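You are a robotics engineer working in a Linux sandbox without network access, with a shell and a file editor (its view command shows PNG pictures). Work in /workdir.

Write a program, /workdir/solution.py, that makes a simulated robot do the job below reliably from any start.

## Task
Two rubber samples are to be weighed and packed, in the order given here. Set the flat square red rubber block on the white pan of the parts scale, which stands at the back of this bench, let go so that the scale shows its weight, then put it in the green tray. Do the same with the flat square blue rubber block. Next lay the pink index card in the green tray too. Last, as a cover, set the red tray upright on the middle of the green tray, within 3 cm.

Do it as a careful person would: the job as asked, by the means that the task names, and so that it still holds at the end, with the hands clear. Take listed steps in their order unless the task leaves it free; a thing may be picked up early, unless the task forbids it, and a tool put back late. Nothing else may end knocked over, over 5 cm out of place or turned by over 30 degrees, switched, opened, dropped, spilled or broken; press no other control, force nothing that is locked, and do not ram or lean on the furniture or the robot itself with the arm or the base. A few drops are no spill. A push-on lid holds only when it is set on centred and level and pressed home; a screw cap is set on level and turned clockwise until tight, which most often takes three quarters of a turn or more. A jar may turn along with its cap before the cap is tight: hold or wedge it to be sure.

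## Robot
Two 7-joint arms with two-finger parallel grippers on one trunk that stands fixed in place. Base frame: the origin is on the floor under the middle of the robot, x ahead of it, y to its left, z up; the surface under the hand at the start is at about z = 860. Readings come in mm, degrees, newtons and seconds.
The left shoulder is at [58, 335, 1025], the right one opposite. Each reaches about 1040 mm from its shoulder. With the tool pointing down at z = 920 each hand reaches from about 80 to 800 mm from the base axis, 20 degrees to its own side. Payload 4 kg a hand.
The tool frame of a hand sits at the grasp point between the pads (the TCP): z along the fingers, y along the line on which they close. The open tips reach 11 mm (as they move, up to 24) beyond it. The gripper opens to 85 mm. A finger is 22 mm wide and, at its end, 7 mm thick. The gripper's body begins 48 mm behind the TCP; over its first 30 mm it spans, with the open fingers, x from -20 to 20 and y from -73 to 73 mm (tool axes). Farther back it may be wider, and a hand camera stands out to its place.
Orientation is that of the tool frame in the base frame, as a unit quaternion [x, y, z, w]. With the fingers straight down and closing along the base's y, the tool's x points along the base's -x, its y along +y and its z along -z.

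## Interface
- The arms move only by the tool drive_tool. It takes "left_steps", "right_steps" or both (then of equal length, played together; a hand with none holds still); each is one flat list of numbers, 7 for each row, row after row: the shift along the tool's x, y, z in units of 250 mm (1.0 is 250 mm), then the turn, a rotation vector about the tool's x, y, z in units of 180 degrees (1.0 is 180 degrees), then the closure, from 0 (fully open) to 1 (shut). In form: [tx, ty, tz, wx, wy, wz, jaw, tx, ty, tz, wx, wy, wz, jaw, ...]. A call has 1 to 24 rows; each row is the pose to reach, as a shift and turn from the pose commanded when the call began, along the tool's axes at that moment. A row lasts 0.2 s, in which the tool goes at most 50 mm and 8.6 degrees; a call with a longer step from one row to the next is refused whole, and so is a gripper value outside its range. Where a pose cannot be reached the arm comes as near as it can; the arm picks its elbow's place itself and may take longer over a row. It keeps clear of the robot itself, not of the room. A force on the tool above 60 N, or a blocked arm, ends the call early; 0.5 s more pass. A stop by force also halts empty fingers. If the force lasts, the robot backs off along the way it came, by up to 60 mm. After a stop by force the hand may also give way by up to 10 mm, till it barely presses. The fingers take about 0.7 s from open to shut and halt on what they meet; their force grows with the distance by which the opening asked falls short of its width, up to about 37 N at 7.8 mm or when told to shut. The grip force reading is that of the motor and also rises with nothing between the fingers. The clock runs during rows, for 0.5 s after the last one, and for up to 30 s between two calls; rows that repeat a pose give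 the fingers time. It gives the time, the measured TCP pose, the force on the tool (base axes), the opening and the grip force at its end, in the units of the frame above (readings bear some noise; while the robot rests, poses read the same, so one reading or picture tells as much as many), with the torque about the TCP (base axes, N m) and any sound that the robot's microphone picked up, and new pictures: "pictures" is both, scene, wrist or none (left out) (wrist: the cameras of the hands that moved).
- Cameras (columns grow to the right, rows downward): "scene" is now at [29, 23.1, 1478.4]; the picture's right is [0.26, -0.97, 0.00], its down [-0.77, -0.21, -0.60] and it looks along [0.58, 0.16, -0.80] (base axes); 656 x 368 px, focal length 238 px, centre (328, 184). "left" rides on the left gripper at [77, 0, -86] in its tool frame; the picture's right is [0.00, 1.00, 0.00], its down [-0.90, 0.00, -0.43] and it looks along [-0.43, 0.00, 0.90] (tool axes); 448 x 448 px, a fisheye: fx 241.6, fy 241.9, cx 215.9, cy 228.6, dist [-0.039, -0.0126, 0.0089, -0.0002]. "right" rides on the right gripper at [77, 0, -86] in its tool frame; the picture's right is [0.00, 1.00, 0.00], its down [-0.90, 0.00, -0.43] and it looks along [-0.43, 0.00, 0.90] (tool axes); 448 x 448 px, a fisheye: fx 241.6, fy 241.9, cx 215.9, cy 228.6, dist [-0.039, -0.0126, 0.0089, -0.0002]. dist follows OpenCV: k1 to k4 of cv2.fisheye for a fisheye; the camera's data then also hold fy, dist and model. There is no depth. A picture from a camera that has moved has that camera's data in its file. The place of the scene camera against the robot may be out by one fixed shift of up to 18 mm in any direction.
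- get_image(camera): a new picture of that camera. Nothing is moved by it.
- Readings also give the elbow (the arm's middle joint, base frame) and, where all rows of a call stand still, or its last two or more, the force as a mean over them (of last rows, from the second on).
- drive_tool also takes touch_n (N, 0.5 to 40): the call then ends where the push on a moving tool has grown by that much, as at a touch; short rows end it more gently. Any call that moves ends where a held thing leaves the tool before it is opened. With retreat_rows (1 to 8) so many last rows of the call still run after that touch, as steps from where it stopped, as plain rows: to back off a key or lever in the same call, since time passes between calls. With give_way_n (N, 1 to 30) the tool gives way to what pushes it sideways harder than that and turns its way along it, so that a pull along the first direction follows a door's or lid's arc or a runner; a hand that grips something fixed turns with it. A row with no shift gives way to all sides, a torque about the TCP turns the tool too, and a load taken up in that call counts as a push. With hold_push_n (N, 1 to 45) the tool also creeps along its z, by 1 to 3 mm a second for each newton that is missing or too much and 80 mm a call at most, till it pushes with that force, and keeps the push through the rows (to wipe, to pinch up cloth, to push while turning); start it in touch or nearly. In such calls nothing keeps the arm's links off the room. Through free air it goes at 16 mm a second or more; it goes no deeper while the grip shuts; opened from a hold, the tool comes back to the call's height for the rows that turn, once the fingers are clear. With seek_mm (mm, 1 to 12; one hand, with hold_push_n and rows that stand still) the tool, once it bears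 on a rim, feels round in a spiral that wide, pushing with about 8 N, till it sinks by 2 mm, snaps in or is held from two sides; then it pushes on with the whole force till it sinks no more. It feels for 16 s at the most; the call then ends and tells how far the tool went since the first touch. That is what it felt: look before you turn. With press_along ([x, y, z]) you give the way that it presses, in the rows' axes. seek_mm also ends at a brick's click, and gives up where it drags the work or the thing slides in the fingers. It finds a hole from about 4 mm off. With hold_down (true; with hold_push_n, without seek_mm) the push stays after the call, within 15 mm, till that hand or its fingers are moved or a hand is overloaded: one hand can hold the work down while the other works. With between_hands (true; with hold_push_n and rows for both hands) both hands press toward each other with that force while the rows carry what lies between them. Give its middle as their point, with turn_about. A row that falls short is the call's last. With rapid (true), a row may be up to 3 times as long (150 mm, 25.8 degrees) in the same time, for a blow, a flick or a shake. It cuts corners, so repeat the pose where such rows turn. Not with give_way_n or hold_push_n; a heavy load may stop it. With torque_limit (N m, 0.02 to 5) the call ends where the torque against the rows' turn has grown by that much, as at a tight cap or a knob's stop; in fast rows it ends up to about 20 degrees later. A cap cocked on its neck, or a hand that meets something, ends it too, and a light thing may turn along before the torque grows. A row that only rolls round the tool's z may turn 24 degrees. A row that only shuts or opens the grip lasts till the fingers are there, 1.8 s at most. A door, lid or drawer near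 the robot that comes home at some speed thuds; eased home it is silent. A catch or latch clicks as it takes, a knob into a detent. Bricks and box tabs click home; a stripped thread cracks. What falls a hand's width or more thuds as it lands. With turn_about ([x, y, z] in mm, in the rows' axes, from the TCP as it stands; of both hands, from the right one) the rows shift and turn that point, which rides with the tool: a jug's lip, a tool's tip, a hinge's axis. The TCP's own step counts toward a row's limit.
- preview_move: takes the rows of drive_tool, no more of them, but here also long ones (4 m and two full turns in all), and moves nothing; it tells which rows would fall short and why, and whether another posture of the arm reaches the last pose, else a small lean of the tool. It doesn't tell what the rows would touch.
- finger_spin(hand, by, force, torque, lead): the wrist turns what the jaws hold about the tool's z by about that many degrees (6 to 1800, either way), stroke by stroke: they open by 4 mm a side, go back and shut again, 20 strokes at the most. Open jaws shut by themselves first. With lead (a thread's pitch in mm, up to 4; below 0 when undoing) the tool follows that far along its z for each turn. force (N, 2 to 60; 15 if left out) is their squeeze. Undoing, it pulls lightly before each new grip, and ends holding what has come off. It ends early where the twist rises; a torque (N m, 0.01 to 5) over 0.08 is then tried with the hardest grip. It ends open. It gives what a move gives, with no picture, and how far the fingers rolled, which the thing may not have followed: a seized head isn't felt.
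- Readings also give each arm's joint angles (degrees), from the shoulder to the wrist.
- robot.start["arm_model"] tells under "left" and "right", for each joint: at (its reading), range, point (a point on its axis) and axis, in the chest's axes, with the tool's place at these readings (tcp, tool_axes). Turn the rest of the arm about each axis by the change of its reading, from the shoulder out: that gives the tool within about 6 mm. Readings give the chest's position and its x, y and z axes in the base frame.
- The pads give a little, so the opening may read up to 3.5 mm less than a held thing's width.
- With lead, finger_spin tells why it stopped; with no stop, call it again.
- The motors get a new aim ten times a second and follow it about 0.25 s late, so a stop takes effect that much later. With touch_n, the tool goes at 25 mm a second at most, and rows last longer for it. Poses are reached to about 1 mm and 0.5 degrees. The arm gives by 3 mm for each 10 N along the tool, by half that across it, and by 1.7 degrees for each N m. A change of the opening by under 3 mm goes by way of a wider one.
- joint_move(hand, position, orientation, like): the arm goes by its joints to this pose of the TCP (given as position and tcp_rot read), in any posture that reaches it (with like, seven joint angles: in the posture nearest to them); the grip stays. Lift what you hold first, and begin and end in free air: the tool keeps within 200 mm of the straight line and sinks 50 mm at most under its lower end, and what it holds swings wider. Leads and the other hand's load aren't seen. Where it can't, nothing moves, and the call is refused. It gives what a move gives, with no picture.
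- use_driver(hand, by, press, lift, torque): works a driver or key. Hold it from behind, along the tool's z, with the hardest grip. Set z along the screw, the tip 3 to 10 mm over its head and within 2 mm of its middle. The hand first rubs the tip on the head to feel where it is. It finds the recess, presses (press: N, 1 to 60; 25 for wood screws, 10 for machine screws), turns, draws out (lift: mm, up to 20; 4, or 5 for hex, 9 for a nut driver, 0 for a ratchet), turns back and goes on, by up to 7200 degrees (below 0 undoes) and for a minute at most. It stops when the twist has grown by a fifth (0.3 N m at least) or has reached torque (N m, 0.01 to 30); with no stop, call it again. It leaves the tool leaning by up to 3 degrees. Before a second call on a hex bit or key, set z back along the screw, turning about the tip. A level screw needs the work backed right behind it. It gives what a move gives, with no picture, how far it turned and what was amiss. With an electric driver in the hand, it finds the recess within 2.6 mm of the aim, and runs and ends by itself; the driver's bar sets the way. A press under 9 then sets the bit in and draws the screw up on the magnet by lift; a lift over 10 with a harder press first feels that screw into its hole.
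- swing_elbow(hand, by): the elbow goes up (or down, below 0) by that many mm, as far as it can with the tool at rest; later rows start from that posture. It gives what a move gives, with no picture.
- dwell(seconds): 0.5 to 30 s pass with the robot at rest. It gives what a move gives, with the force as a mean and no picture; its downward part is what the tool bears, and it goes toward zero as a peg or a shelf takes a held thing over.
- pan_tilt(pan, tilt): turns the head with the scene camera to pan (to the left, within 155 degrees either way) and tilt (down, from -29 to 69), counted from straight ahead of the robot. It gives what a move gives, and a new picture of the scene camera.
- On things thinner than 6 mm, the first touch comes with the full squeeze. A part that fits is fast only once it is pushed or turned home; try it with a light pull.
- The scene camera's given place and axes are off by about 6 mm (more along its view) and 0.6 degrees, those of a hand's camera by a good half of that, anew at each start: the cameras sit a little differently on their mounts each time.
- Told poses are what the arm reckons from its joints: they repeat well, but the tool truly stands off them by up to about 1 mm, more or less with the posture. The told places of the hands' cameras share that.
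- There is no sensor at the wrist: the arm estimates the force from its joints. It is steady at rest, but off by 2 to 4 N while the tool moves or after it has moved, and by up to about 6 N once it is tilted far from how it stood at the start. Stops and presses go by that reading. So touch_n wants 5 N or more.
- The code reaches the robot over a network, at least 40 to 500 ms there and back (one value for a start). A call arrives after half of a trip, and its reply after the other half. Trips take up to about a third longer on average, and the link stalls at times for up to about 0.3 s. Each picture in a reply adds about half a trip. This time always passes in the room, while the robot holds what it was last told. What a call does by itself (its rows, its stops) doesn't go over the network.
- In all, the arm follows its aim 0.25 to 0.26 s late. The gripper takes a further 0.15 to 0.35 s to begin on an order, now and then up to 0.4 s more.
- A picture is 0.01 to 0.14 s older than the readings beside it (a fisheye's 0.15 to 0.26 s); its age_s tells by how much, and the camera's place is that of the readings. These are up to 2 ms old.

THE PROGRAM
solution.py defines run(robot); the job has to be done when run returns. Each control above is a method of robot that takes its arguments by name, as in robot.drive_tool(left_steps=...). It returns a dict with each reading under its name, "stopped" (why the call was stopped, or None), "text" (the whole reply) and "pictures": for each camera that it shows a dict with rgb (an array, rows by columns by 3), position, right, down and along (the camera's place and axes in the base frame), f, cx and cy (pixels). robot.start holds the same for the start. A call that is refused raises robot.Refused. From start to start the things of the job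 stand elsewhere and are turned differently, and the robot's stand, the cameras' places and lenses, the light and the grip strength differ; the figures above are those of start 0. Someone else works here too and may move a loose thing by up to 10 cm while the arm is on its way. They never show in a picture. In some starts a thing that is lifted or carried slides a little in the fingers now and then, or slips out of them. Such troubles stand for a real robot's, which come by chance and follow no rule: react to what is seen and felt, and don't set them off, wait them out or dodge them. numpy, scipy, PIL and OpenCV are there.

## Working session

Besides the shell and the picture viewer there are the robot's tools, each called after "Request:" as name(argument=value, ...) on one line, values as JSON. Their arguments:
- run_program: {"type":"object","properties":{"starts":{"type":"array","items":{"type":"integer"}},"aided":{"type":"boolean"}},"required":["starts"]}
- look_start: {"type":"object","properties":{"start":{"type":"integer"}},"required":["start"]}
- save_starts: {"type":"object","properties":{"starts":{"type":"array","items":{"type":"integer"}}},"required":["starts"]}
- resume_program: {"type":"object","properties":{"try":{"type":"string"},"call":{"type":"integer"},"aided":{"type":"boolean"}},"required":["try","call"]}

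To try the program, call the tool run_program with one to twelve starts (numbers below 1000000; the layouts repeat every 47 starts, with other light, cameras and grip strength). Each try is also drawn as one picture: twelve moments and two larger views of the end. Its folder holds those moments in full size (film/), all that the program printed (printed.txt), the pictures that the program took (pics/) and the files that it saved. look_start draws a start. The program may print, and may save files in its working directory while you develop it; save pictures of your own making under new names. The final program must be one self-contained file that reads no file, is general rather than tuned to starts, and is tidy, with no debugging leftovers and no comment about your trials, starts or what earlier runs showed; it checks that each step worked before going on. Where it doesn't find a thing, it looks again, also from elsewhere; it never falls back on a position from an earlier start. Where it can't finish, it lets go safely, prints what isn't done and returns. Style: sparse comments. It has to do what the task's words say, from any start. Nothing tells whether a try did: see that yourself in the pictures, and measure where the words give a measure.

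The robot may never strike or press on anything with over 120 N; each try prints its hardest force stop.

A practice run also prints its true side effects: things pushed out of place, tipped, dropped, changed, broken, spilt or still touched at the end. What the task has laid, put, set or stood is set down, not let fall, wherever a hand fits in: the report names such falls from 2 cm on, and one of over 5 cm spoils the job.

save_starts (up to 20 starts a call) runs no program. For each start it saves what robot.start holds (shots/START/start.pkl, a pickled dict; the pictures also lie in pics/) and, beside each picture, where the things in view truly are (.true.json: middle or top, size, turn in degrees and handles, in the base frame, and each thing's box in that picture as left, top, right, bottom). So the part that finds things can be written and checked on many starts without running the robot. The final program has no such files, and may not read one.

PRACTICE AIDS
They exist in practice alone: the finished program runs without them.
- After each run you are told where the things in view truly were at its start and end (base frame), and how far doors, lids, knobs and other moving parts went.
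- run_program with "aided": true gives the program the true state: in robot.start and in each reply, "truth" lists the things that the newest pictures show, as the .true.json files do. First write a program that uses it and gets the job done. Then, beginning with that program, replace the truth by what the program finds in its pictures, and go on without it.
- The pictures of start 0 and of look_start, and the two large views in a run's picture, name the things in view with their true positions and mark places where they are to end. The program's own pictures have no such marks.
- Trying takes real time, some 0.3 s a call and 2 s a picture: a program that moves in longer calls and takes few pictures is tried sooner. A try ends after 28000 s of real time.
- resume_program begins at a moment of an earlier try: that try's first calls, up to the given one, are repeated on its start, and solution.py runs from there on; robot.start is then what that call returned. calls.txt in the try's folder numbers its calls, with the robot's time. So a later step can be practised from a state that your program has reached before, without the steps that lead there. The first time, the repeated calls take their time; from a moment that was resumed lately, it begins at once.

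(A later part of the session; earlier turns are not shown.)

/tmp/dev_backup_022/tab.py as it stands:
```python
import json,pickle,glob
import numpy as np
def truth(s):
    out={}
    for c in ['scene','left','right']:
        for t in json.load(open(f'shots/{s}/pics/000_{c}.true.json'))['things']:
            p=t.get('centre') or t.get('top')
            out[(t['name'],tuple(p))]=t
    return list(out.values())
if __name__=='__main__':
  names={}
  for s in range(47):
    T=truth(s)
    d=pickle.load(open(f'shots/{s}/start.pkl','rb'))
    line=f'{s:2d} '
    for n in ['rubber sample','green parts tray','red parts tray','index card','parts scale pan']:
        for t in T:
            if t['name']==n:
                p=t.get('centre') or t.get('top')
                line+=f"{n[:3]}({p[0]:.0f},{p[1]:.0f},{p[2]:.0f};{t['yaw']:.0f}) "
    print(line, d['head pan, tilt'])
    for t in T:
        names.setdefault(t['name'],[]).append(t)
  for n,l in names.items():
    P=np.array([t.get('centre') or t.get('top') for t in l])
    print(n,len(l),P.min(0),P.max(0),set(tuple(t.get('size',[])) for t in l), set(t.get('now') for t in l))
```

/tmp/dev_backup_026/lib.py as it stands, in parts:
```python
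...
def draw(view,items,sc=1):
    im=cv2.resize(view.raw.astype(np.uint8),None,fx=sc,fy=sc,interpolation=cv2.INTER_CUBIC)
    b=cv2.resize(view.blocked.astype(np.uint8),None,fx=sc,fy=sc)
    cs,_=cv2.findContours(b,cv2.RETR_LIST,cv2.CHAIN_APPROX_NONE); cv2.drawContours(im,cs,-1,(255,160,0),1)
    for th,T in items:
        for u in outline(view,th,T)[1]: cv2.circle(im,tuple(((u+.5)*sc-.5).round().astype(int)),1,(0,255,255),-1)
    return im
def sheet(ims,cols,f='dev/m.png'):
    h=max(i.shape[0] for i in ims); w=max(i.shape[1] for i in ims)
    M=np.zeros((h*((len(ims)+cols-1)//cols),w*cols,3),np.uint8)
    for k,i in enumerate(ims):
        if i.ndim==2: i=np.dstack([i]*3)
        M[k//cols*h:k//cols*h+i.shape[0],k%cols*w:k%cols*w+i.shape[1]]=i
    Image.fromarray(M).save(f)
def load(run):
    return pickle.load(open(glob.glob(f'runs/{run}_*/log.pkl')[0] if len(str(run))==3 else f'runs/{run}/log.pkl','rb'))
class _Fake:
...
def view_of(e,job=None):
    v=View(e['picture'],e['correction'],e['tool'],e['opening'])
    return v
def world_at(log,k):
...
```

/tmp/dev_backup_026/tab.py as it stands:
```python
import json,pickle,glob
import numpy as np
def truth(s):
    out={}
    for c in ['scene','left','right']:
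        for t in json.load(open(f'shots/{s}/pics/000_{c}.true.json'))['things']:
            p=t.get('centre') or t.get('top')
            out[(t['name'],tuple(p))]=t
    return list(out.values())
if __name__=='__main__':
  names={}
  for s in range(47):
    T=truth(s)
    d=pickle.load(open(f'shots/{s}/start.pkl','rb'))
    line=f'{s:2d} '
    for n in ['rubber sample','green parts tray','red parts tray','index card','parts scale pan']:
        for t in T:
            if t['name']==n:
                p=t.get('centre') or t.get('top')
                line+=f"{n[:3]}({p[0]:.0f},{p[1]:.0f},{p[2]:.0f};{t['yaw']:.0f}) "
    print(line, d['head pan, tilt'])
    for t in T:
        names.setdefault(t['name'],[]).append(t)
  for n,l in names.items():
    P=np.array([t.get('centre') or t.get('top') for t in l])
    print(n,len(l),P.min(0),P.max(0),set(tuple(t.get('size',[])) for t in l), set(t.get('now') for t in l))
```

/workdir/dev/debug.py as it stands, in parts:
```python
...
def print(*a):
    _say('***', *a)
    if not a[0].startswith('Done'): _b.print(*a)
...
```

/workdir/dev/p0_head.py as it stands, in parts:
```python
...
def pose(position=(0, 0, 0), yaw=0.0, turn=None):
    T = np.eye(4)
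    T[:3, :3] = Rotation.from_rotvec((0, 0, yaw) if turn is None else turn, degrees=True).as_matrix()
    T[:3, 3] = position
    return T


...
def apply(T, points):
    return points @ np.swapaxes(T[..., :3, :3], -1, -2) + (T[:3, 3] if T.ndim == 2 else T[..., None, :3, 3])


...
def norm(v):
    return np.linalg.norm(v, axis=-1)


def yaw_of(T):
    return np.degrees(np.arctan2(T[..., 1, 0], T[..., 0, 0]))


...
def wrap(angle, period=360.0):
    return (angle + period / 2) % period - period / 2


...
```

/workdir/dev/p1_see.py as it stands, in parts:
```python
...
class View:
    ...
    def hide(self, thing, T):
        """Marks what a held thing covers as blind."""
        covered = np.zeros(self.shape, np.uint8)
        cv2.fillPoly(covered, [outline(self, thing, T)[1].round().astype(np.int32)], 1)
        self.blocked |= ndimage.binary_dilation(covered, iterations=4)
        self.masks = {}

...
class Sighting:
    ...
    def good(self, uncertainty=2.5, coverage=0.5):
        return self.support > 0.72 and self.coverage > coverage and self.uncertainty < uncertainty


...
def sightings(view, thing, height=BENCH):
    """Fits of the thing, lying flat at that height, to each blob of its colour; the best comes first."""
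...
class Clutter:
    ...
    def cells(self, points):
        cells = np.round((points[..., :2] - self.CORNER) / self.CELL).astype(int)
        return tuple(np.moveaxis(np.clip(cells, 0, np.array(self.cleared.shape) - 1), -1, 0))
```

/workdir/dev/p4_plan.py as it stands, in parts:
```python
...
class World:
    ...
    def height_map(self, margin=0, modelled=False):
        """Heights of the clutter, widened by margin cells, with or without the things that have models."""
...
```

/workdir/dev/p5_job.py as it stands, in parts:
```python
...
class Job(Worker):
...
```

```bash
cd /workdir; grep -n "" runs/031_start955/dev.txt | sed -n 45,175p | grep -v "route\|ranked" | cut -c1-175
```

```text
45: 134.6 #74 track blue block True (372.3,114.6,860.0 y1.4 t0.0) err [-0.7  0.6  0. ] yaw 0.4 truetilt 0
46: 137.8 #76 track blue block True (371.9,114.8,860.0 y1.4 t0.0) err [-1.1  0.8  0. ] yaw 0.4 truetilt 0
47: 143.0 #79 lower ends 0.3 [1.8, 1.4, -0.9] [44.0, 17.5, 5.2, 120.6, 8.3, 35.0, -47.2]
48: 147.7 #82 hold blue block (370.4,115.4,887.3 y1.1 t1.2) err [-1.4  0.4 -1.7] yaw 0.1 truetilt 0 open 44.2
49: 147.7 #83 placement (483.8,-256.8,927.0 y-50.0 t10.8) thing (485.1,-257.9,898.0 y-50.4 t0.0) cpu 0.0
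51: 153.9 #86 *** FORCED DROP blue block (478.9,80.6,902.7 y-7.5 t1.7) opening 0.0
52: 155.1 #87 *** Setback: the blue block slipped out of the fingers.
53: 176.4 #97 examine blue block [398. 109.] score 0.72 (394.9,109.7,859.9 y89.4 t2.3)
54: 176.4 #97 FOUND blue block (395.8,109.8,860.0 y88.9 t0.0) up 1.00 err [-0.2  0.8  0. ] yaw -0.1 truetilt 0
56: 176.4 #98 grasp blue block (393.4,109.8,886.5 y-1.1 t10.0) open 66   cost 0.0 cpu 0.7
57: 184.9 #101 track blue block True (395.9,109.8,860.0 y88.8 t0.0) err [-0.1  0.8  0. ] yaw -0.2 truetilt 0
58: 188.0 #103 track blue block True (395.1,109.9,860.0 y88.7 t0.0) err [-0.9  0.9  0. ] yaw -0.3 truetilt 0
59: 193.2 #106 lower ends -0.1 [-0.8, 2.2, -2.5] [38.8, 19.6, 1.2, 117.3, 9.5, 35.7, -43.7]
60: 197.6 #109 hold blue block (393.8,109.9,888.1 y88.9 t1.1) err [-2.   0.9 -1.9] yaw -0.1 truetilt 0 open 44.2
61: 197.6 #110 placement (483.4,-256.1,926.3 y-50.7 t10.9) thing (485.1,-257.9,898.0 y39.6 t0.0) cpu 0.1
63: 205.4 #113 hold blue block (484.7,-257.2,918.8 y39.9 t2.5) err [-1.1  1.5 -2.2] yaw -0.1 truetilt 3 open 44.2
64: 205.4 #114 placement (482.7,-255.2,935.9 y-40.6 t13.6) thing (485.1,-257.9,898.0 y49.6 t0.0) cpu 0.1
65: 209.8 #117    stop stopped in row 10 (left hand): the force on the tool changed by as much as was asked; the commanded pose now l [482.7, -255.4, 933.6] [-1.7, 1.3, 1.0] 4
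66: 212.4 #117 lower ends -2.3 [-1.7, 1.3, 1.0] [53.1, 53.9, -7.5, 43.8, 10.6, 69.4, -19.3]
67: 219.0 #121 track blue block True (485.9,-259.1,898.0 y50.1 t0.0) err [-0.1  0.9  0. ] yaw 0.1 truetilt 0
68: 219.0 #122 *** Done: weigh the blue block
70: 219.0 #123 grasp blue block (484.1,-257.6,924.5 y-39.9 t10.0) open 66   cost 0.0 cpu 0.4
71: 226.8 #126 track blue block True (486.0,-259.1,898.0 y49.8 t0.0) err [-0.   0.9  0. ] yaw -0.2 truetilt 0
72: 230.0 #128 track blue block True (485.7,-258.5,898.0 y50.1 t0.0) err [-0.3  1.5  0. ] yaw 0.1 truetilt 0
73: 235.1 #131 lower ends -0.0 [0.6, 0.7, -1.9] [53.5, 58.9, -7.2, 33.9, 9.5, 78.1, -18.1]
74: 239.5 #134 hold blue block (485.1,-258.5,925.4 y49.9 t0.4) err [-0.8  1.4 -1.6] yaw -0.1 truetilt 0 open 44.2
75: 239.5 #135 placement (661.6,80.2,892.7 y-20.0 t10.5) thing (663.2,79.1,864.0 y69.7 t0.0) cpu 0.1
77: 246.4 #138 *** FORCED DROP blue block (583.7,-71.0,909.5 y61.0 t0.2) opening 0.0
78: 247.7 #139 *** Setback: the blue block slipped out of the fingers.
79: 254.6 #143 resight green tray (716.6,76.1,860.0 y-111.1 t0.0) err [-0.4  1.1  0.5] yaw -0.1 truetilt 0
80: 268.7 #149 track red tray True (417.5,-42.1,860.0 y24.2 t0.0) err [-0.5 -0.1  0.5] yaw 0.2 truetilt 0
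81: 268.7 #149 examine blue block [ 544. -106.] score 0.71 (542.1,-106.5,859.9 y17.3 t2.2)
82: 268.7 #149 FOUND blue block (542.4,-106.0,875.9 y17.3 t2.2) up -1.00 err [-0.7  0.8 -0.1] yaw 0.3 truetilt 180
85: 268.7 #150 grasp blue block (540.5,-98.7,886.8 y108.3 t35.0) open 66 detour  cost 0.0 cpu 1.9
86: 282.2 #154 track blue block True (542.3,-106.4,876.7 y16.2 t2.1) err [-0.6  0.9  0.7] yaw -0.8 truetilt 180
87: 286.2 #156 track blue block True (542.9,-106.3,877.0 y16.9 t1.3) err [-0.3  0.7  1. ] yaw -0.1 truetilt 180
88: 292.0 #159 lower ends 0.3 [0.4, 0.1, -0.9] [30.2, 40.1, -1.5, 89.1, -41.5, 33.3, -106.6]
89: 294.8 #161    stop stopped in row 5 (left hand): the held thing left the tool; the commanded pose is now the measured one [541.4, -98.8, 918.4] [-0.5, 0.3, -1.4] 0.0 []
90: 298.3 #162 *** Setback: the blue block slipped out of the fingers.
91: 325.1 #173 track red tray True (417.5,-42.1,860.0 y24.2 t0.0) err [-0.5 -0.1  0.5] yaw 0.2 truetilt 0
92: 325.1 #173 examine blue block [ 543. -104.] score 0.71 (542.4,-103.1,859.6 y17.9 t1.4)
93: 325.1 #173 FOUND blue block (542.1,-103.2,875.6 y17.9 t1.4) up -1.00 err [-0.8  0.8 -0.4] yaw -0.1 truetilt 180
96: 325.1 #174 grasp blue block (539.0,-94.7,886.4 y-73.3 t42.0) open 66 detour  cost 0.0 cpu 2.2
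97: 325.1 #174 roomier (542.1,-103.2,875.6 y17.9 t1.4) (560.3,-112.3,875.6 y17.9 t1.4)
98: 335.2 #178 track blue block True (542.0,-103.6,875.7 y18.2 t1.5) err [-0.9  0.6 -0.3] yaw 0.2 truetilt 180
99: 339.7 #180    stop stopped in row 8 (left hand): the force on the tool changed by as much as was asked; the commanded pose now li [541.9, -103.1, 900.8] [-0.5, 1.4, -0.3] 
100: 341.9 #180 lower ends 0.2 [-0.5, 1.4, -0.3] [40.5, 54.1, -3.3, 47.3, 2.5, 78.7, -60.9]
101: 345.4 #182 *** nudge blue block True cpu 1.2
102: 366.3 #191 examine blue block [ 557. -111.] score 0.71 (556.1,-111.0,860.2 y108.9 t1.9)
103: 366.3 #191 FOUND blue block (555.6,-110.8,876.2 y108.9 t1.9) up -1.00 err [12.8 -6.9  0.2] yaw 0.9 truetilt 180
106: 366.3 #192 grasp blue block (552.2,-101.7,886.0 y-72.7 t47.0) open 66 detour  cost 0.0 cpu 2.2
107: 379.8 #196 track blue block True (555.6,-110.5,875.8 y108.6 t1.2) err [12.8 -6.5 -0.2] yaw 0.6 truetilt 180
108: 383.6 #198 track blue block True (555.6,-110.4,875.7 y108.4 t1.3) err [12.8 -6.5 -0.3] yaw 0.4 truetilt 180
109: 389.2 #201 lower ends 0.2 [0.6, 1.1, -0.7] [-0.4, 51.1, -46.3, 99.0, 10.6, 5.5, 39.8]
110: 394.1 #204 hold blue block (553.9,-110.6,905.8 y108.4 t1.2) err [ 0.   1.4 -0.2] yaw 0.4 truetilt 180 open 44.2
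111: 394.1 #205 placement (576.6,94.1,890.8 y-90.0 t44.2) thing (576.0,104.0,882.0 y-137.6 t90.0) cpu 0.2
113: 403.0 #208 hold blue block (575.2,104.8,911.2 y161.3 t89.9) err [-0.8  1.8  1.2] yaw -16.7 truetilt 89 open 44.2
114: 403.0 #209 placement (576.6,93.4,891.4 y-90.3 t44.0) thing (576.0,104.0,882.0 y-143.4 t90.0) cpu 0.2
115: 406.9 #212    stop stopped in row 8 (left hand): the force on the tool changed by as much as was asked; the commanded pose now li [576.5, 92.9, 892.6] [0.7, -0.1, -0.5] 4
116: 409.0 #212 lower ends 1.2 [0.7, -0.1, -0.5] [37.6, 66.8, -12.7, 38.6, 42.9, 107.9, 45.2]
117: 435.4 #224 examine blue block [571. 115.] score 0.72 (575.6,120.6,882.7 y0.0 t88.6)
118: 442.0 #226 FOUND blue block (575.6,104.6,882.3 y0.0 t88.6) up 0.02 err [-1.4  0.6  0.5] yaw 37.0 truetilt 90
120: 442.0 #227 grasp blue block (575.6,124.4,893.0 y-89.9 t61.0) open 66   cost 0.0 cpu 2.4
121: 453.0 #231 track blue block True (575.8,104.8,881.7 y1.2 t89.8) err [-1.4  0.8 -0.2] yaw 38.2 truetilt 90
122: 456.6 #233 track blue block True (575.7,105.1,881.3 y0.3 t89.8) err [-1.3  1.1 -0.8] yaw 37.3 truetilt 90
123: 462.9 #236 lower ends 0.1 [1.8, 1.7, 0.5] [-39.7, 72.1, -64.1, 89.6, -4.7, 43.6, 96.9]
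124: 467.7 #239 hold blue block (574.7,102.8,909.4 y0.5 t87.4) err [-1.4 -1.2 -2.2] yaw -3.5 truetilt 90 open 44.2
125: 467.7 #240 placement (696.6,59.9,886.4 y68.4 t25.0) thing (693.5,49.6,864.0 y158.9 t0.0) cpu 0.1
127: 477.9 #243 hold blue block (689.0,42.2,904.7 y158.0 t3.0) err [-2.2 -3.2 -2.3] yaw -0.0 truetilt 7 open 44.2
128: 477.9 #243 track green tray True (716.4,75.2,860.0 y-111.1 t0.0) err [-0.6  0.2  0.5] yaw -0.1 truetilt 0
129: 477.9 #244 placement (707.2,65.2,889.7 y84.2 t28.2) thing (704.6,44.4,864.0 y173.9 t0.0) cpu 0.1
130: 480.7 #246    stop stopped in row 10 (left hand): the force on the tool changed by as much as was asked; the commanded pose now l [707.8, 64.9, 904.9] [-0.1, 2.0, -0.4] 4
131: 483.4 #247    stop stopped in row 4 (left hand): the force on the tool changed by as much as was asked; the commanded pose now li [707.9, 64.9, 904.8] [-1.0, 1.9, -0.2] 4
132: 484.9 #247 lower ends 15.1 [-1.0, 1.9, -0.2] [8.2, 59.6, -6.0, 41.9, -23.8, 76.3, -89.9]
133: 486.7 #249 placement (707.2,65.2,889.7 y84.2 t28.2) thing (704.6,44.4,864.0 y173.9 t0.0) cpu 0.1
135: 489.6 #251 hold blue block (704.5,43.5,908.5 y173.8 t0.4) err [-0.5 -4.4 -2.5] yaw -0.2 truetilt 5 open 44.2
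136: 489.6 #251 track green tray True (717.4,75.1,860.0 y-111.0 t0.0) err [-0.6  0.1  0.5] yaw 0.0 truetilt 0
137: 489.6 #252 placement (708.3,65.4,890.2 y84.7 t27.6) thing (705.6,44.3,864.0 y174.0 t0.0) cpu 0.1
138: 494.0 #255    stop stopped in row 4 (left hand): the force on the tool changed by as much as was asked; the commanded pose now li [709.1, 64.3, 905.1] [2.2, 3.1, -0.4] 44
139: 495.4 #255 lower ends 14.9 [2.2, 3.1, -0.4] [9.0, 60.1, -5.1, 40.4, -23.4, 77.5, -91.3]
140: 497.3 #257 placement (708.3,65.4,890.2 y84.7 t27.6) thing (705.6,44.3,864.0 y174.0 t0.0) cpu 0.1
142: 500.2 #259 hold blue block (706.4,43.4,909.2 y174.0 t0.3) err [-0.6 -4.5 -2.8] yaw 0.0 truetilt 5 open 44.2
143: 500.2 #259 track green tray True (718.2,74.7,860.0 y-110.9 t0.0) err [-0.8  0.7  0.5] yaw 0.1 truetilt 0
144: 500.2 #260 placement (709.2,65.4,890.3 y84.9 t27.3) thing (706.4,43.9,864.0 y174.1 t0.0) cpu 0.1
145: 504.6 #263    stop stopped in row 4 (left hand): the force on the tool changed by as much as was asked; the commanded pose now li [710.2, 65.0, 905.2] [-1.1, 1.4, -0.2] 4
146: 506.2 #263 lower ends 14.9 [-1.1, 1.4, -0.2] [8.8, 60.3, -5.0, 40.0, -23.7, 77.8, -91.1]
147: 508.1 #265 placement (709.2,65.4,890.3 y84.9 t27.3) thing (706.4,43.9,864.0 y174.1 t0.0) cpu 0.1
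149: 511.0 #267 hold blue block (706.5,42.4,908.8 y174.1 t0.2) err [-0.5 -5.6 -2.2] yaw 0.1 truetilt 5 open 44.2
150: 511.0 #267 track green tray True (719.5,73.9,860.0 y-110.9 t0.0) err [-0.5 -0.1  0.5] yaw 0.1 truetilt 0
151: 511.0 #268 placement (710.5,65.0,890.6 y84.8 t27.1) thing (707.8,43.0,864.0 y174.1 t0.0) cpu 0.1
152: 515.4 #271    stop stopped in row 4 (left hand): the force on the tool changed by as much as was asked; the commanded pose now li [711.5, 64.5, 905.3] [0.2, 1.3, 0.1] 44.
153: 516.9 #271 lower ends 14.7 [0.2, 1.3, 0.1] [9.4, 60.7, -4.4, 38.6, -23.4, 78.7, -91.7]
154: 518.8 #273 placement (710.5,65.0,890.6 y84.8 t27.1) thing (707.8,43.0,864.0 y174.1 t0.0) cpu 0.1
156: 521.7 #275 hold blue block (707.3,43.0,908.9 y174.1 t0.1) err [-0.7 -5.  -3.1] yaw 0.1 truetilt 6 open 44.2
157: 521.7 #275 track green tray True (720.4,73.3,860.0 y-110.9 t0.0) err [-0.6  0.3  0.5] yaw 0.1 truetilt 0
158: 521.7 #276 placement (711.2,64.3,890.7 y84.8 t27.1) thing (708.7,42.5,864.0 y174.1 t0.0) cpu 0.1
159: 526.1 #279    stop stopped in row 4 (left hand): the force on the tool changed by as much as was asked; the commanded pose now li [712.4, 64.6, 905.2] [-0.9, 2.6, 0.2] 44
160: 527.5 #279 lower ends 14.5 [-0.9, 2.6, 0.2] [9.3, 60.3, -4.3, 39.6, -23.7, 77.8, -91.5]
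161: 529.3 #280 *** Setback: the blue block could not be set down.
163: 543.4 #285    stop stopped in row 7 (left hand): the force on the tool changed by as much as was asked; the commanded pose now li [575.7, 124.8, 904.9] [0.6, 2.1, 0.3] 44
164: 545.5 #285 lower ends 0.6 [0.6, 2.1, 0.3] [-40.8, 72.7, -67.7, 89.8, -0.4, 43.7, 92.2]
165: 572.9 #298 examine blue block [570. 110.] score 0.72 (575.5,116.4,882.6 y-179.9 t88.6)
166: 580.1 #300 FOUND blue block (575.5,100.4,882.3 y-179.9 t88.6) up 0.02 err [-0.5  1.4  0.4] yaw 0.1 truetilt 90
168: 580.1 #301 grasp blue block (575.6,120.2,893.0 y-88.9 t61.0) open 66   cost 0.0 cpu 3.5
169: 592.2 #305 track blue block True (574.8,100.7,882.2 y-180.0 t89.0) err [-1.2  1.7  0.3] yaw 0.0 truetilt 90
170: 596.1 #307 track blue block True (575.1,100.8,881.2 y-179.9 t89.3) err [-0.9  1.8 -0.7] yaw 0.1 truetilt 90
171: 602.4 #310 lower ends -0.4 [0.1, 1.2, 0.0] [-40.7, 75.3, -70.0, 90.0, 6.1, 42.8, 87.7]
172: 606.7 #313 hold blue block (573.7,97.9,909.8 y179.8 t87.3) err [-1.2 -0.1 -1.8] yaw -1.2 truetilt 90 open 44.2
173: 606.7 #314 placement (700.4,56.9,887.3 y69.4 t26.0) thing (697.5,46.8,864.0 y-20.9 t0.0) cpu 0.1
175: 619.3 #318 hold blue block (696.3,45.6,907.7 y-21.4 t1.3) err [-0.8 -0.5 -1.3] yaw -0.4 truetilt 4 open 44.2
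```

```bash
cd /workdir; grep -n "" runs/031_start955/dev.txt | sed -n 1,44p | grep -v "route\|ranked" | cut -c1-175; grep -n "" runs/031_start955/dev.txt | sed -n 176,215p | grep -v "route\|ranked\|stop stopped" | cut -c1-175
```

```text
1:  32.1 #16 survey cpu 4.3 [-1.74 -1.87 -0.87  0.33 -0.05 -0.22] [ -5.6   4.6 -18.1  -0.5   0.8   0.1] pan (485.1,-257.9,898.0 y-0.4 t0.0) edge 317.0
2:  32.1 #16    red block (861.5,181.7,860.0 y44.5 t0.0)
3:  32.1 #16    blue block (372.1,114.7,860.0 y1.3 t0.0)
4:  32.1 #16    index card (361.0,221.5,860.0 y83.2 t0.0)
5:  32.1 #16    green tray (716.7,75.7,860.0 y69.1 t0.0)
6:  32.1 #16    red tray (417.9,-41.9,860.0 y24.3 t0.0)
8:  32.1 #17 grasp red block (856.8,186.5,887.5 y-45.5 t30.0) open 66   cost 0.0 cpu 0.4
9:  42.5 #20 track red block True (861.9,182.5,860.0 y44.7 t0.0) err [-1.1  1.5  0. ] yaw -0.3 truetilt 0
10:  45.6 #22 track red block True (861.8,182.6,860.0 y44.6 t0.0) err [-1.2  1.6  0. ] yaw -0.4 truetilt 0
11:  50.5 #25 lower ends 0.3 [0.2, 0.9, -1.5] [-0.8, 65.1, -13.4, 34.5, -9.1, 58.9, 46.2]
12:  55.1 #28 hold red block (861.5,182.9,887.2 y44.6 t0.8) err [-1.4  1.9 -1.8] yaw -0.4 truetilt 0 open 44.2
13:  55.1 #29 placement (484.1,-251.1,928.6 y-80.7 t31.1) thing (485.1,-257.9,898.0 y9.6 t0.0) cpu 0.0
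15:  64.3 #32 hold red block (485.5,-258.2,926.7 y9.8 t0.8) err [-0.5  1.9 -2.3] yaw -0.2 truetilt 1 open 44.2
16:  64.3 #33 placement (484.3,-251.3,928.9 y-80.8 t30.1) thing (485.1,-257.9,898.0 y9.6 t0.0) cpu 0.0
17:  68.1 #36    stop stopped in row 9 (left hand): the force on the tool changed by as much as was asked; the commanded pose now li [484.2, -251.4, 926.4] [0.4, 1.6, 0.8] 44.
18:  70.6 #36 lower ends -2.5 [0.4, 1.6, 0.8] [38.2, 46.5, -18.1, 68.8, -3.8, 40.2, 35.4]
19:  77.0 #40 track red block True (484.9,-258.7,898.0 y9.2 t0.0) err [-0.1  1.3  0. ] yaw 0.2 truetilt 0
20:  77.0 #41 *** Done: weigh the red block
21:  77.0 #41 *** FALSIFIED green tray (631.2,74.5,860.0 y75.6 t0.0) by 85
23:  77.0 #42 grasp red block (484.5,-256.4,924.5 y-80.8 t10.0) open 66   cost 0.0 cpu 0.5
24:  85.6 #45 track red block True (484.9,-259.1,898.0 y9.3 t0.0) err [-0.1  0.9  0. ] yaw 0.3 truetilt 0
25:  88.7 #47 track red block True (484.9,-258.8,898.0 y9.4 t0.0) err [-0.1  1.2  0. ] yaw 0.4 truetilt 0
26:  93.9 #50 lower ends -0.2 [-0.8, 2.6, -1.7] [49.5, 60.2, -10.0, 31.4, 4.0, 80.1, 26.5]
27:  98.4 #53 hold red block (484.6,-258.4,926.6 y9.2 t1.0) err [-0.4  1.5 -1.4] yaw 0.2 truetilt 0 open 44.2
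28:  98.4 #54 placement (624.2,44.3,892.0 y-104.2 t10.9) thing (623.0,42.5,864.0 y-14.4 t0.0) cpu 0.1
30: 104.7 #56 hold red block (621.7,42.5,906.9 y-14.1 t0.5) err [-0.3  1.6 -1.1] yaw -0.1 truetilt 1 open 44.2
31: 104.7 #56 track green tray False (631.2,74.5,860.0 y75.6 t0.0) err [-85.8  -0.5   0.5] yaw 6.6 truetilt 0
32: 104.7 #57 resight green tray (697.5,68.5,860.0 y159.0 t0.0) err [-19.5  -6.5   0.5] yaw -90.0 truetilt 0
33: 104.7 #58 placement (726.5,57.9,893.9 y-20.7 t10.5) thing (728.3,56.7,864.0 y69.0 t0.0) cpu 0.1
35: 112.0 #61 hold red block (728.1,57.5,909.3 y68.9 t0.6) err [-1.8  1.5 -0.7] yaw -0.1 truetilt 0 open 44.2
36: 112.0 #61 track green tray True (694.2,67.7,860.0 y159.7 t0.0) err [-22.8  -7.3   0.5] yaw -89.3 truetilt 0
37: 112.0 #62 placement (723.4,57.1,893.7 y-19.7 t11.0) thing (725.1,56.2,864.0 y69.7 t0.0) cpu 0.1
38: 116.4 #65    stop stopped in row 9 (left hand): the force on the tool changed by as much as was asked; the commanded pose now li [724.1, 56.7, 893.6] [0.1, 2.4, -1.1] 44.2
39: 118.9 #65 lower ends -0.1 [0.1, 2.4, -1.1] [22.9, 56.3, 1.9, 44.8, -1.7, 67.8, -1.9]
40: 125.3 #69 track green tray False (694.2,67.7,860.0 y159.7 t0.0) err [-22.8  -7.3   0.5] yaw -89.3 truetilt 0
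41: 125.3 #69 track red block True (726.3,55.8,864.0 y70.6 t0.0) err [-0.7  0.8  0. ] yaw -0.4 truetilt 0
42: 125.3 #69 *** Done: put the red block in the green tray
44: 125.3 #70 grasp blue block (369.8,114.7,886.5 y1.3 t10.0) open 66   cost 0.0 cpu 0.6
176: 619.3 #318 track green tray True (720.9,72.9,860.0 y-110.9 t0.0) err [-1.1  0.9  0.5] yaw 0.1 truetilt 0
177: 619.3 #319 placement (702.4,58.3,888.4 y70.1 t26.9) thing (698.0,46.4,864.0 y-20.9 t0.0) cpu 0.1
180: 625.2 #322 lower ends 16.5 [1.3, 1.1, -0.7] [9.3, 67.4, -10.0, 24.6, -18.1, 90.8, -82.9]
181: 627.1 #324 placement (702.4,58.3,888.4 y70.1 t26.9) thing (698.0,46.4,864.0 y-20.9 t0.0) cpu 0.1
183: 630.0 #326 hold blue block (698.9,45.1,908.4 y-20.9 t1.4) err [-0.2 -1.8 -1.6] yaw -0.9 truetilt 3 open 44.2
184: 630.0 #326 track green tray True (722.1,72.1,860.0 y-110.9 t0.0) err [-0.9  0.1  0.5] yaw 0.1 truetilt 0
185: 630.0 #327 placement (711.4,54.7,888.8 y85.3 t26.3) thing (710.4,41.3,864.0 y-5.9 t0.0) cpu 0.1
188: 636.9 #330 lower ends 16.2 [0.2, 0.7, 0.1] [9.2, 60.7, -8.1, 39.0, -19.9, 76.9, -94.1]
189: 638.8 #332 placement (711.4,54.7,888.8 y85.3 t26.3) thing (710.4,41.3,864.0 y-5.9 t0.0) cpu 0.1
191: 641.6 #334 hold blue block (710.4,39.6,908.1 y-5.7 t1.0) err [-0.6 -3.3 -1.9] yaw -0.7 truetilt 4 open 44.2
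192: 641.6 #334 track green tray True (722.7,71.7,860.0 y-110.8 t0.0) err [-1.3 -0.3  0.5] yaw 0.2 truetilt 0
193: 641.6 #335 placement (712.4,55.3,890.1 y85.3 t25.0) thing (710.9,40.9,864.0 y-5.8 t0.0) cpu 0.1
195: 647.5 #338 lower ends 15.0 [-1.5, 1.5, -1.4] [10.4, 61.2, -6.8, 36.9, -18.9, 78.6, -95.0]
196: 649.4 #340 placement (712.4,55.3,890.1 y85.3 t25.0) thing (710.9,40.9,864.0 y-5.8 t0.0) cpu 0.1
198: 652.2 #342 hold blue block (711.0,39.7,908.3 y-5.7 t0.2) err [-0.  -5.3 -2.7] yaw -0.7 truetilt 5 open 44.2
199: 652.2 #342 track green tray True (724.1,71.2,860.0 y-110.7 t0.0) err [-0.9  0.2  0.5] yaw 0.3 truetilt 0
200: 652.2 #343 placement (714.0,56.2,891.1 y85.4 t24.8) thing (712.5,40.3,864.0 y-5.7 t0.0) cpu 0.1
202: 658.2 #346 lower ends 14.0 [-0.2, 2.0, 0.7] [10.3, 61.3, -6.5, 36.7, -19.3, 78.5, -95.0]
203: 660.1 #348 placement (714.0,56.2,891.1 y85.4 t24.8) thing (712.5,40.3,864.0 y-5.7 t0.0) cpu 0.1
205: 663.0 #350 hold blue block (712.7,38.4,908.5 y-6.0 t1.1) err [-0.4 -6.5 -3.5] yaw -1.0 truetilt 5 open 44.2
206: 663.0 #350 track green tray True (725.1,70.3,860.0 y-110.7 t0.0) err [-0.9  0.3  0.5] yaw 0.3 truetilt 0
207: 663.0 #351 placement (715.3,56.5,891.8 y85.7 t24.0) thing (713.5,39.4,864.0 y-5.7 t0.0) cpu 0.1
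209: 668.8 #354 lower ends 14.1 [0.6, 1.0, -1.0] [10.9, 62.4, -5.8, 33.7, -19.0, 81.0, -96.1]
210: 670.7 #355 *** Setback: the blue block could not be set down.
212: 687.6 #360 lower ends -3.3 [0.2, -0.2, 0.4] [-40.8, 75.3, -71.3, 89.5, 7.5, 43.7, 85.9]
213: 715.3 #373 examine blue block [571. 108.] score 0.73 (574.7,98.5,882.3 y0.1 t89.5)
214: 715.3 #373 FOUND blue block (574.7,98.5,882.3 y0.1 t89.5) up 0.01 err [-0.4  1.5  0.4] yaw 0.1 truetilt 90
```

```bash
cd /workdir; grep -h -A200 "FALSIFIED green" runs/022_*/dev.txt runs/031_*/dev.txt | grep "green tray" | grep -v "track green tray True\|Done" | cut -c1-150; echo; echo normal runs:; grep "track green tray False" runs/01[0-8]_*/dev.txt runs/02[01]_*/dev.txt | cut -c1-170; echo; grep "resight" runs/01[0-8]_*/dev.txt runs/02[01]_*/dev.txt | cut -c1-170
```

```text
 122.6 #62 *** FALSIFIED green tray (631.6,74.2,860.0 y75.5 t0.0) by 85
 150.9 #77 track green tray False (631.6,74.2,860.0 y75.5 t0.0) err [-85.4  -0.8   0.5] yaw 6.5 truetilt 0
 150.9 #78 resight green tray (716.1,76.6,860.0 y69.3 t0.0) err [-0.9  1.6  0.5] yaw 0.3 truetilt 0
 771.0 #367 *** Not done: lay the index card in the green tray; set the red tray on the green tray
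 580.2 #290 *** FALSIFIED green tray (597.3,249.7,860.0 y103.4 t0.0) by 95
 609.2 #306 resight green tray (691.5,235.9,860.0 y92.9 t0.0) err [0.5 0.9 0.5] yaw -0.1 truetilt 0
 625.3 #317 *** FALSIFIED green tray (741.1,278.3,860.0 y103.5 t0.0) by 65
 688.1 #359 resight green tray (691.5,235.8,860.0 y92.7 t0.0) err [0.5 0.8 0.5] yaw -0.3 truetilt 0
 877.9 #467 resight green tray (673.5,231.6,860.0 y89.6 t0.0) err [0.5 0.6 0.5] yaw 0.6 truetilt 0
 957.9 #513 resight green tray (654.9,226.0,860.0 y86.3 t0.0) err [0.9 1.  0.5] yaw 0.3 truetilt 0
 997.4 #533 *** Not done: lay the index card in the green tray; set the red tray on the green tray
 339.6 #172 *** FALSIFIED green tray (604.1,30.1,860.0 y103.1 t0.0) by 47
 377.8 #193 resight green tray (642.8,56.3,860.0 y103.1 t0.0) err [0.8 1.3 0.5] yaw 0.1 truetilt 0
 437.1 #222 *** FALSIFIED green tray (548.9,71.9,860.0 y97.8 t0.0) by 95
 492.6 #254 track green tray False (548.9,71.9,860.0 y97.8 t0.0) err [-93.1  16.9   0.5] yaw -5.2 truetilt 0
 535.5 #271 FOUND green tray (643.1,56.5,860.0 y103.1 t0.0) up 1.00 err [1.1 1.5 0.5] yaw 0.1 truetilt 0
 583.3 #298 *** FALSIFIED green tray (587.8,-6.3,860.0 y97.7 t0.0) by 83
 627.9 #321 resight green tray (642.7,56.3,860.0 y103.2 t0.0) err [1.7 1.3 0.5] yaw 0.2 truetilt 0
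 681.9 #348 track green tray False (642.7,56.3,860.0 y103.2 t0.0) err [-16.3  -0.7   0.5] yaw 0.2 truetilt 0
 136.3 #75 *** FALSIFIED green tray (582.7,181.1,860.0 y114.7 t0.0) by 81
 170.9 #98 track green tray False (582.7,181.1,860.0 y114.7 t0.0) err [-42.3 -69.9   0.5] yaw -5.3 truetilt 0
 170.9 #99 resight green tray (624.5,251.3,860.0 y119.8 t0.0) err [-0.5  0.3  0.5] yaw -0.2 truetilt 0
 680.9 #356 *** FALSIFIED green tray (602.6,289.2,860.0 y113.9 t0.0) by 45
 708.5 #373 resight green tray (628.1,251.4,860.0 y120.2 t0.0) err [3.1 0.4 0.5] yaw 0.2 truetilt 0
 744.0 #397 *** FALSIFIED green tray (589.1,274.3,860.0 y129.9 t0.0) by 44
 782.1 #419 resight green tray (625.7,250.3,860.0 y120.2 t0.0) err [ 0.7 -0.7  0.5] yaw 0.2 truetilt 0
  77.0 #41 *** FALSIFIED green tray (631.2,74.5,860.0 y75.6 t0.0) by 85
 104.7 #56 track green tray False (631.2,74.5,860.0 y75.6 t0.0) err [-85.8  -0.5   0.5] yaw 6.6 truetilt 0
 104.7 #57 resight green tray (697.5,68.5,860.0 y159.0 t0.0) err [-19.5  -6.5   0.5] yaw -90.0 truetilt 0
 125.3 #69 track green tray False (694.2,67.7,860.0 y159.7 t0.0) err [-22.8  -7.3   0.5] yaw -89.3 truetilt 0
 254.6 #143 resight green tray (716.6,76.1,860.0 y-111.1 t0.0) err [-0.4  1.1  0.5] yaw -0.1 truetilt 0
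 525.0 #274 *** FALSIFIED green tray (597.0,249.1,860.0 y103.5 t0.0) by 95
 552.8 #290 resight green tray (691.3,235.9,860.0 y92.9 t0.0) err [0.3 0.9 0.5] yaw -0.1 truetilt 0
 568.9 #301 *** FALSIFIED green tray (741.0,278.4,860.0 y103.5 t0.0) by 65
 630.7 #343 resight green tray (691.3,235.5,860.0 y92.7 t0.0) err [0.3 0.5 0.5] yaw -0.3 truetilt 0
 702.7 #387 track green tray False (691.3,235.5,860.0 y92.7 t0.0) err [0.3 0.5 0.5] yaw -0.3 truetilt 0
 463.4 #240 *** FALSIFIED green tray (566.4,202.9,860.0 y148.2 t0.0) by 54
 491.5 #256 track green tray False (566.4,202.9,860.0 y148.2 t0.0) err [-41.6  30.9   0.5] yaw -4.8 truetilt 0
 491.5 #257 resight green tray (607.9,172.4,860.0 y153.7 t0.0) err [-0.1  0.4  0.5] yaw 0.7 truetilt 0
 744.2 #414 *** FALSIFIED green tray (646.9,140.8,860.0 y167.5 t0.0) by 50
 781.0 #435 resight green tray (608.4,171.8,860.0 y153.7 t0.0) err [ 0.4 -0.2  0.5] yaw 0.7 truetilt 0
 831.3 #462 track green tray False (608.4,171.8,860.0 y153.7 t0.0) err [ 0.4 -0.2  0.5] yaw 0.7 truetilt 0
 384.3 #223 *** FALSIFIED green tray (572.5,18.2,860.0 y86.1 t0.0) by 47
 413.2 #241 resight green tray (574.7,63.9,860.0 y66.4 t0.0) err [ 0.7 -2.1  0.5] yaw 0.4 truetilt 0

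normal runs:

runs/012_start3/dev.txt:  50.2 #26 resight red block (495.4,240.2,860.0 y23.1 t0.0) err [ 1.4 -0.8  0. ] yaw 0.1 truetilt 0
runs/016_start102/dev.txt: 148.4 #71 resight blue block (497.8,178.4,860.0 y1.3 t0.0) err [-2.2 -0.6  0. ] yaw 0.3 truetilt 0
runs/016_start129/dev.txt: 278.2 #162 resight red tray (517.8,-33.3,860.0 y8.0 t0.0) err [-0.2  1.7  0.5] yaw 0.0 truetilt 0
runs/021_start942/dev.txt: 150.0 #76 resight blue block (312.2,96.1,860.0 y44.1 t0.0) 
runs/021_start946/dev.txt: 249.6 #129 resight index card (379.2,153.8,860.0 y59.7 t0.0) 
runs/021_start977/dev.txt: 146.6 #72 resight blue block (261.6,154.5,860.0 y8.2 t0.0) 
runs/021_start983/dev.txt: 127.3 #71 resight blue block (261.9,134.9,860.0 y65.3 t0.0) 
```

```bash
cd /workdir; cat dev/lib.py; ls runs/031_start955 runs/031_start955/pics | head -40
```

```text
import pickle, sys, time, glob, json
sys.path.insert(0,'dev')
from tab import truth
from PIL import Image
for f in sorted(glob.glob('dev/p[0-9]_*.py')): exec(open(f).read())
np.set_printoptions(precision=2,suppress=True,linewidth=200)
def mk():
    return [Thing('redb','red',(44,44,16),1),Thing('blueb','blue',(44,44,16),1),Thing('index card','pink',(127,76,2)),Thing('green parts tray','green',(150,120,35),6,4),Thing('red parts tray','red',(150,120,35),6,4)]
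def true_poses(T):
    out={}
    for t in T:
        n=t['name']
        if n=='rubber sample':
            if t['centre'][0]>1100: continue
            n='redb' if t['centre'][0]>540 else 'blueb'
        if 'yaw' in t and 'centre' in t: out[n]=pose([*t['centre'][:2],t['foot_top_z'][0]],t['yaw'])
        if n=='parts scale pan': out[n]=pose(t['top'],t['yaw'])
    return out
def draw(view,items,sc=1):
    im=cv2.resize(view.raw.astype(np.uint8),None,fx=sc,fy=sc,interpolation=cv2.INTER_CUBIC)
    b=cv2.resize(view.blocked.astype(np.uint8),None,fx=sc,fy=sc)
    cs,_=cv2.findContours(b,cv2.RETR_LIST,cv2.CHAIN_APPROX_NONE); cv2.drawContours(im,cs,-1,(255,160,0),1)
    for th,T in items:
        for u in outline(view,th,T)[1]: cv2.circle(im,tuple(((u+.5)*sc-.5).round().astype(int)),1,(0,255,255),-1)
    return im
def sheet(ims,cols,f='dev/m.png'):
    h=max(i.shape[0] for i in ims); w=max(i.shape[1] for i in ims)
    M=np.zeros((h*((len(ims)+cols-1)//cols),w*cols,3),np.uint8)
    for k,i in enumerate(ims):
        if i.ndim==2: i=np.dstack([i]*3)
        M[k//cols*h:k//cols*h+i.shape[0],k%cols*w:k%cols*w+i.shape[1]]=i
    Image.fromarray(M).save(f)
def load(run):
    return pickle.load(open(glob.glob(f'runs/{run}_*/log.pkl')[0] if len(str(run))==3 else f'runs/{run}/log.pkl','rb'))
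class _Fake:
    start=pickle.load(open('shots/0/start.pkl','rb'))
def view_of(e,job=None):
    v=View(e['picture'],e['correction'],e['tool'],e['opening'])
    return v
def world_at(log,k):
    j=Job(_Fake()); th={t.name:t for t in j.world.things}
    for e in log[:k+1]:
        v=view_of(e)
        if e['held']: v.hide(th[e['held']],e['tool']@e['grip'])
        j.world.clutter.add(v); j.world.clutter.add_edge(v)
        for n,T in e['poses'].items(): th[n].pose=T
        j.world.height_map()
    e=log[max(k,5)]
    for n,T in e['poses'].items(): th[n].pose=T
    j.world.pan=e['pan']
    return j
def hm(h,sc=4):
    im=cv2.applyColorMap(np.clip((h-BENCH)*255/140,0,255).astype(np.uint8)[::-1,::-1],cv2.COLORMAP_TURBO)[...,::-1]
    return cv2.resize(im,None,fx=sc,fy=sc,interpolation=cv2.INTER_NEAREST)
def edit(p,*pairs):
    s=open(p).read()
    for a,b in pairs:
        assert s.count(a)==1,(p,a,s.count(a))
        s=s.replace(a,b)
    open(p,'w').write(s)
runs/031_start955:
calls.txt
dev.txt
film
film.png
joints.txt
log.pkl
pics
printed.txt
routes.pkl
solution.py

runs/031_start955/pics:
000_left.json
000_left.png
000_right.json
000_right.png
000_scene.json
000_scene.png
004_scene.json
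004_scene.png
009_left.json
009_left.png
010_scene.json
010_scene.png
012_left.json
012_left.png
015_left.json
015_left.png
017_left.json
017_left.png
020_left.json
020_left.png
026_left.json
026_left.png
028_left.json
028_left.png
036_left.json
036_left.png
041_left.json
```

```bash
cd /workdir; cat > dev/t21.py <<'EOF'
exec(open('dev/lib.py').read())
import multiprocessing as mp
def one(run):
    log=load(run); j=Job(_Fake()); th={t.name:t for t in j.world.things}; out=[]
    for k,e in enumerate(log[5:]):
        v=view_of(e)
        if e['held']: v.hide(th[e['held']],e['tool']@e['grip'])
        for n in 'green tray','red tray','index card':
            T=e['poses'][n]
            if T is None or abs(T[2,3]-860)>1: continue
            for f in sightings(v,th[n]):
                if f.good(4,0.25):
                    d=norm(f.pose[:2,3]-T[:2,3]); a=abs(wrap(yaw_of(f.pose)-yaw_of(T),180))
                    out.append((n,run,k+5,round(d),round(float(a)),round(f.support,2),round(f.coverage,2)))
    return out
runs=[r.split('/')[1] for r in glob.glob('runs/021_*')+glob.glob('runs/016_*')]
with mp.Pool(8) as p: R=sum(p.map(one,runs),[])
for n in 'green tray','red tray','index card':
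    r=[x for x in R if x[0]==n]; bad=[x for x in r if x[3]>6 or x[4]>5]
    print(n,len(r),len(bad)); 
    for b in sorted(bad,key=lambda x:-x[6])[:14]: print('  ',b)
EOF
nproc; time python3 dev/t21.py
```

```text
2
green tray 147 9
   ('green tray', '016_start136', 25, 22, 90, np.float64(0.85), np.float64(0.48))
   ('green tray', '021_start944', 13, 21, 90, np.float64(0.77), np.float64(0.42))
   ('green tray', '021_start973', 84, 20, 90, np.float64(0.73), np.float64(0.36))
   ('green tray', '016_start120', 34, 24, 89, np.float64(0.72), np.float64(0.36))
   ('green tray', '021_start944', 36, 13, 1, np.float64(0.86), np.float64(0.34))
   ('green tray', '021_start944', 7, 11, 0, np.float64(0.75), np.float64(0.33))
   ('green tray', '021_start983', 38, 14, 1, np.float64(0.74), np.float64(0.32))
   ('green tray', '021_start954', 19, 22, 90, np.float64(1.0), np.float64(0.3))
   ('green tray', '021_start954', 21, 74, 5, np.float64(0.77), np.float64(0.27))
red tray 188 65
   ('red tray', '016_start129', 34, 93, 1, np.float64(0.96), np.float64(0.78))
   ('red tray', '021_start951', 21, 381, 89, np.float64(0.87), np.float64(0.62))
   ('red tray', '021_start950', 18, 254, 79, np.float64(0.82), np.float64(0.52))
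   ('red tray', '021_start983', 11, 291, 88, np.float64(0.86), np.float64(0.52))
   ('red tray', '021_start985', 18, 382, 5, np.float64(0.8), np.float64(0.52))
   ('red tray', '021_start985', 21, 382, 4, np.float64(0.87), np.float64(0.52))
   ('red tray', '021_start985', 22, 383, 3, np.float64(0.79), np.float64(0.52))
   ('red tray', '021_start983', 12, 290, 89, np.float64(0.77), np.float64(0.51))
   ('red tray', '021_start973', 61, 390, 6, np.float64(0.84), np.float64(0.49))
   ('red tray', '021_start950', 21, 276, 10, np.float64(0.84), np.float64(0.49))
   ('red tray', '021_start950', 22, 276, 10, np.float64(0.78), np.float64(0.49))
   ('red tray', '021_start944', 21, 306, 6, np.float64(0.84), np.float64(0.49))
   ('red tray', '021_start983', 8, 311, 4, np.float64(0.77), np.float64(0.49))
   ('red tray', '021_start954', 19, 387, 4, np.float64(0.88), np.float64(0.49))
index card 144 8
   ('index card', '021_start946', 32, 79, 2, np.float64(1.0), np.float64(0.72))
   ('index card', '021_start973', 79, 8, 0, np.float64(0.98), np.float64(0.51))
   ('index card', '016_start102', 8, 672, 80, np.float64(0.88), np.float64(0.37))
   ('index card', '016_start102', 18, 38, 90, np.float64(0.91), np.float64(0.36))
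   ('index card', '021_start942', 18, 38, 90, np.float64(1.0), np.float64(0.32))
   ('index card', '021_start946', 17, 42, 90, np.float64(0.96), np.float64(0.31))
   ('index card', '021_start973', 73, 34, 90, np.float64(1.0), np.float64(0.28))
   ('index card', '021_start946', 18, 41, 89, np.float64(1.0), np.float64(0.28))
real	1m28.206s
user	2m22.416s
sys	0m1.407s
```

```bash
cd /workdir; cat > dev/t22.py <<'EOF'
exec(open('dev/lib.py').read())
ims=[]
for run,k in ('021_start951',21),('021_start950',18),('021_start983',11),('021_start985',18):
    log=load(run); j=world_at(log,k); e=log[k]; v=view_of(e)
    H=j.world.height_map()
    fs=[f for f in sightings(v,j.red_tray) if f.good(4,0.45)]
    for f in fs:
        h=H[j.world.clutter.cells(apply(f.pose,j.red_tray.points))]-860
        print(run,f.pose[:3,3],f.support,f.coverage,'clutter',np.percentile(h,[25,50,75,100]))
    ims.append(draw(v,[(j.red_tray,f.pose) for f in fs]))
sheet(ims,2)
EOF
python3 dev/t22.py
```

```text
021_start951 [ 750.16 -228.92  860.  ] 0.8695652173913043 0.625 clutter [102.5 130.  130.  130. ]
021_start950 [ 749.04 -277.81  860.  ] 0.8217821782178217 0.51875 clutter [130. 130. 130. 130.]
021_start983 [ 748.74 -278.07  860.  ] 0.8556701030927835 0.51875 clutter [ 62.5 130.  130.  130. ]
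021_start985 [ 750.22 -278.78  860.  ] 0.7980769230769231 0.51875 clutter [130. 130. 130. 130.]
```

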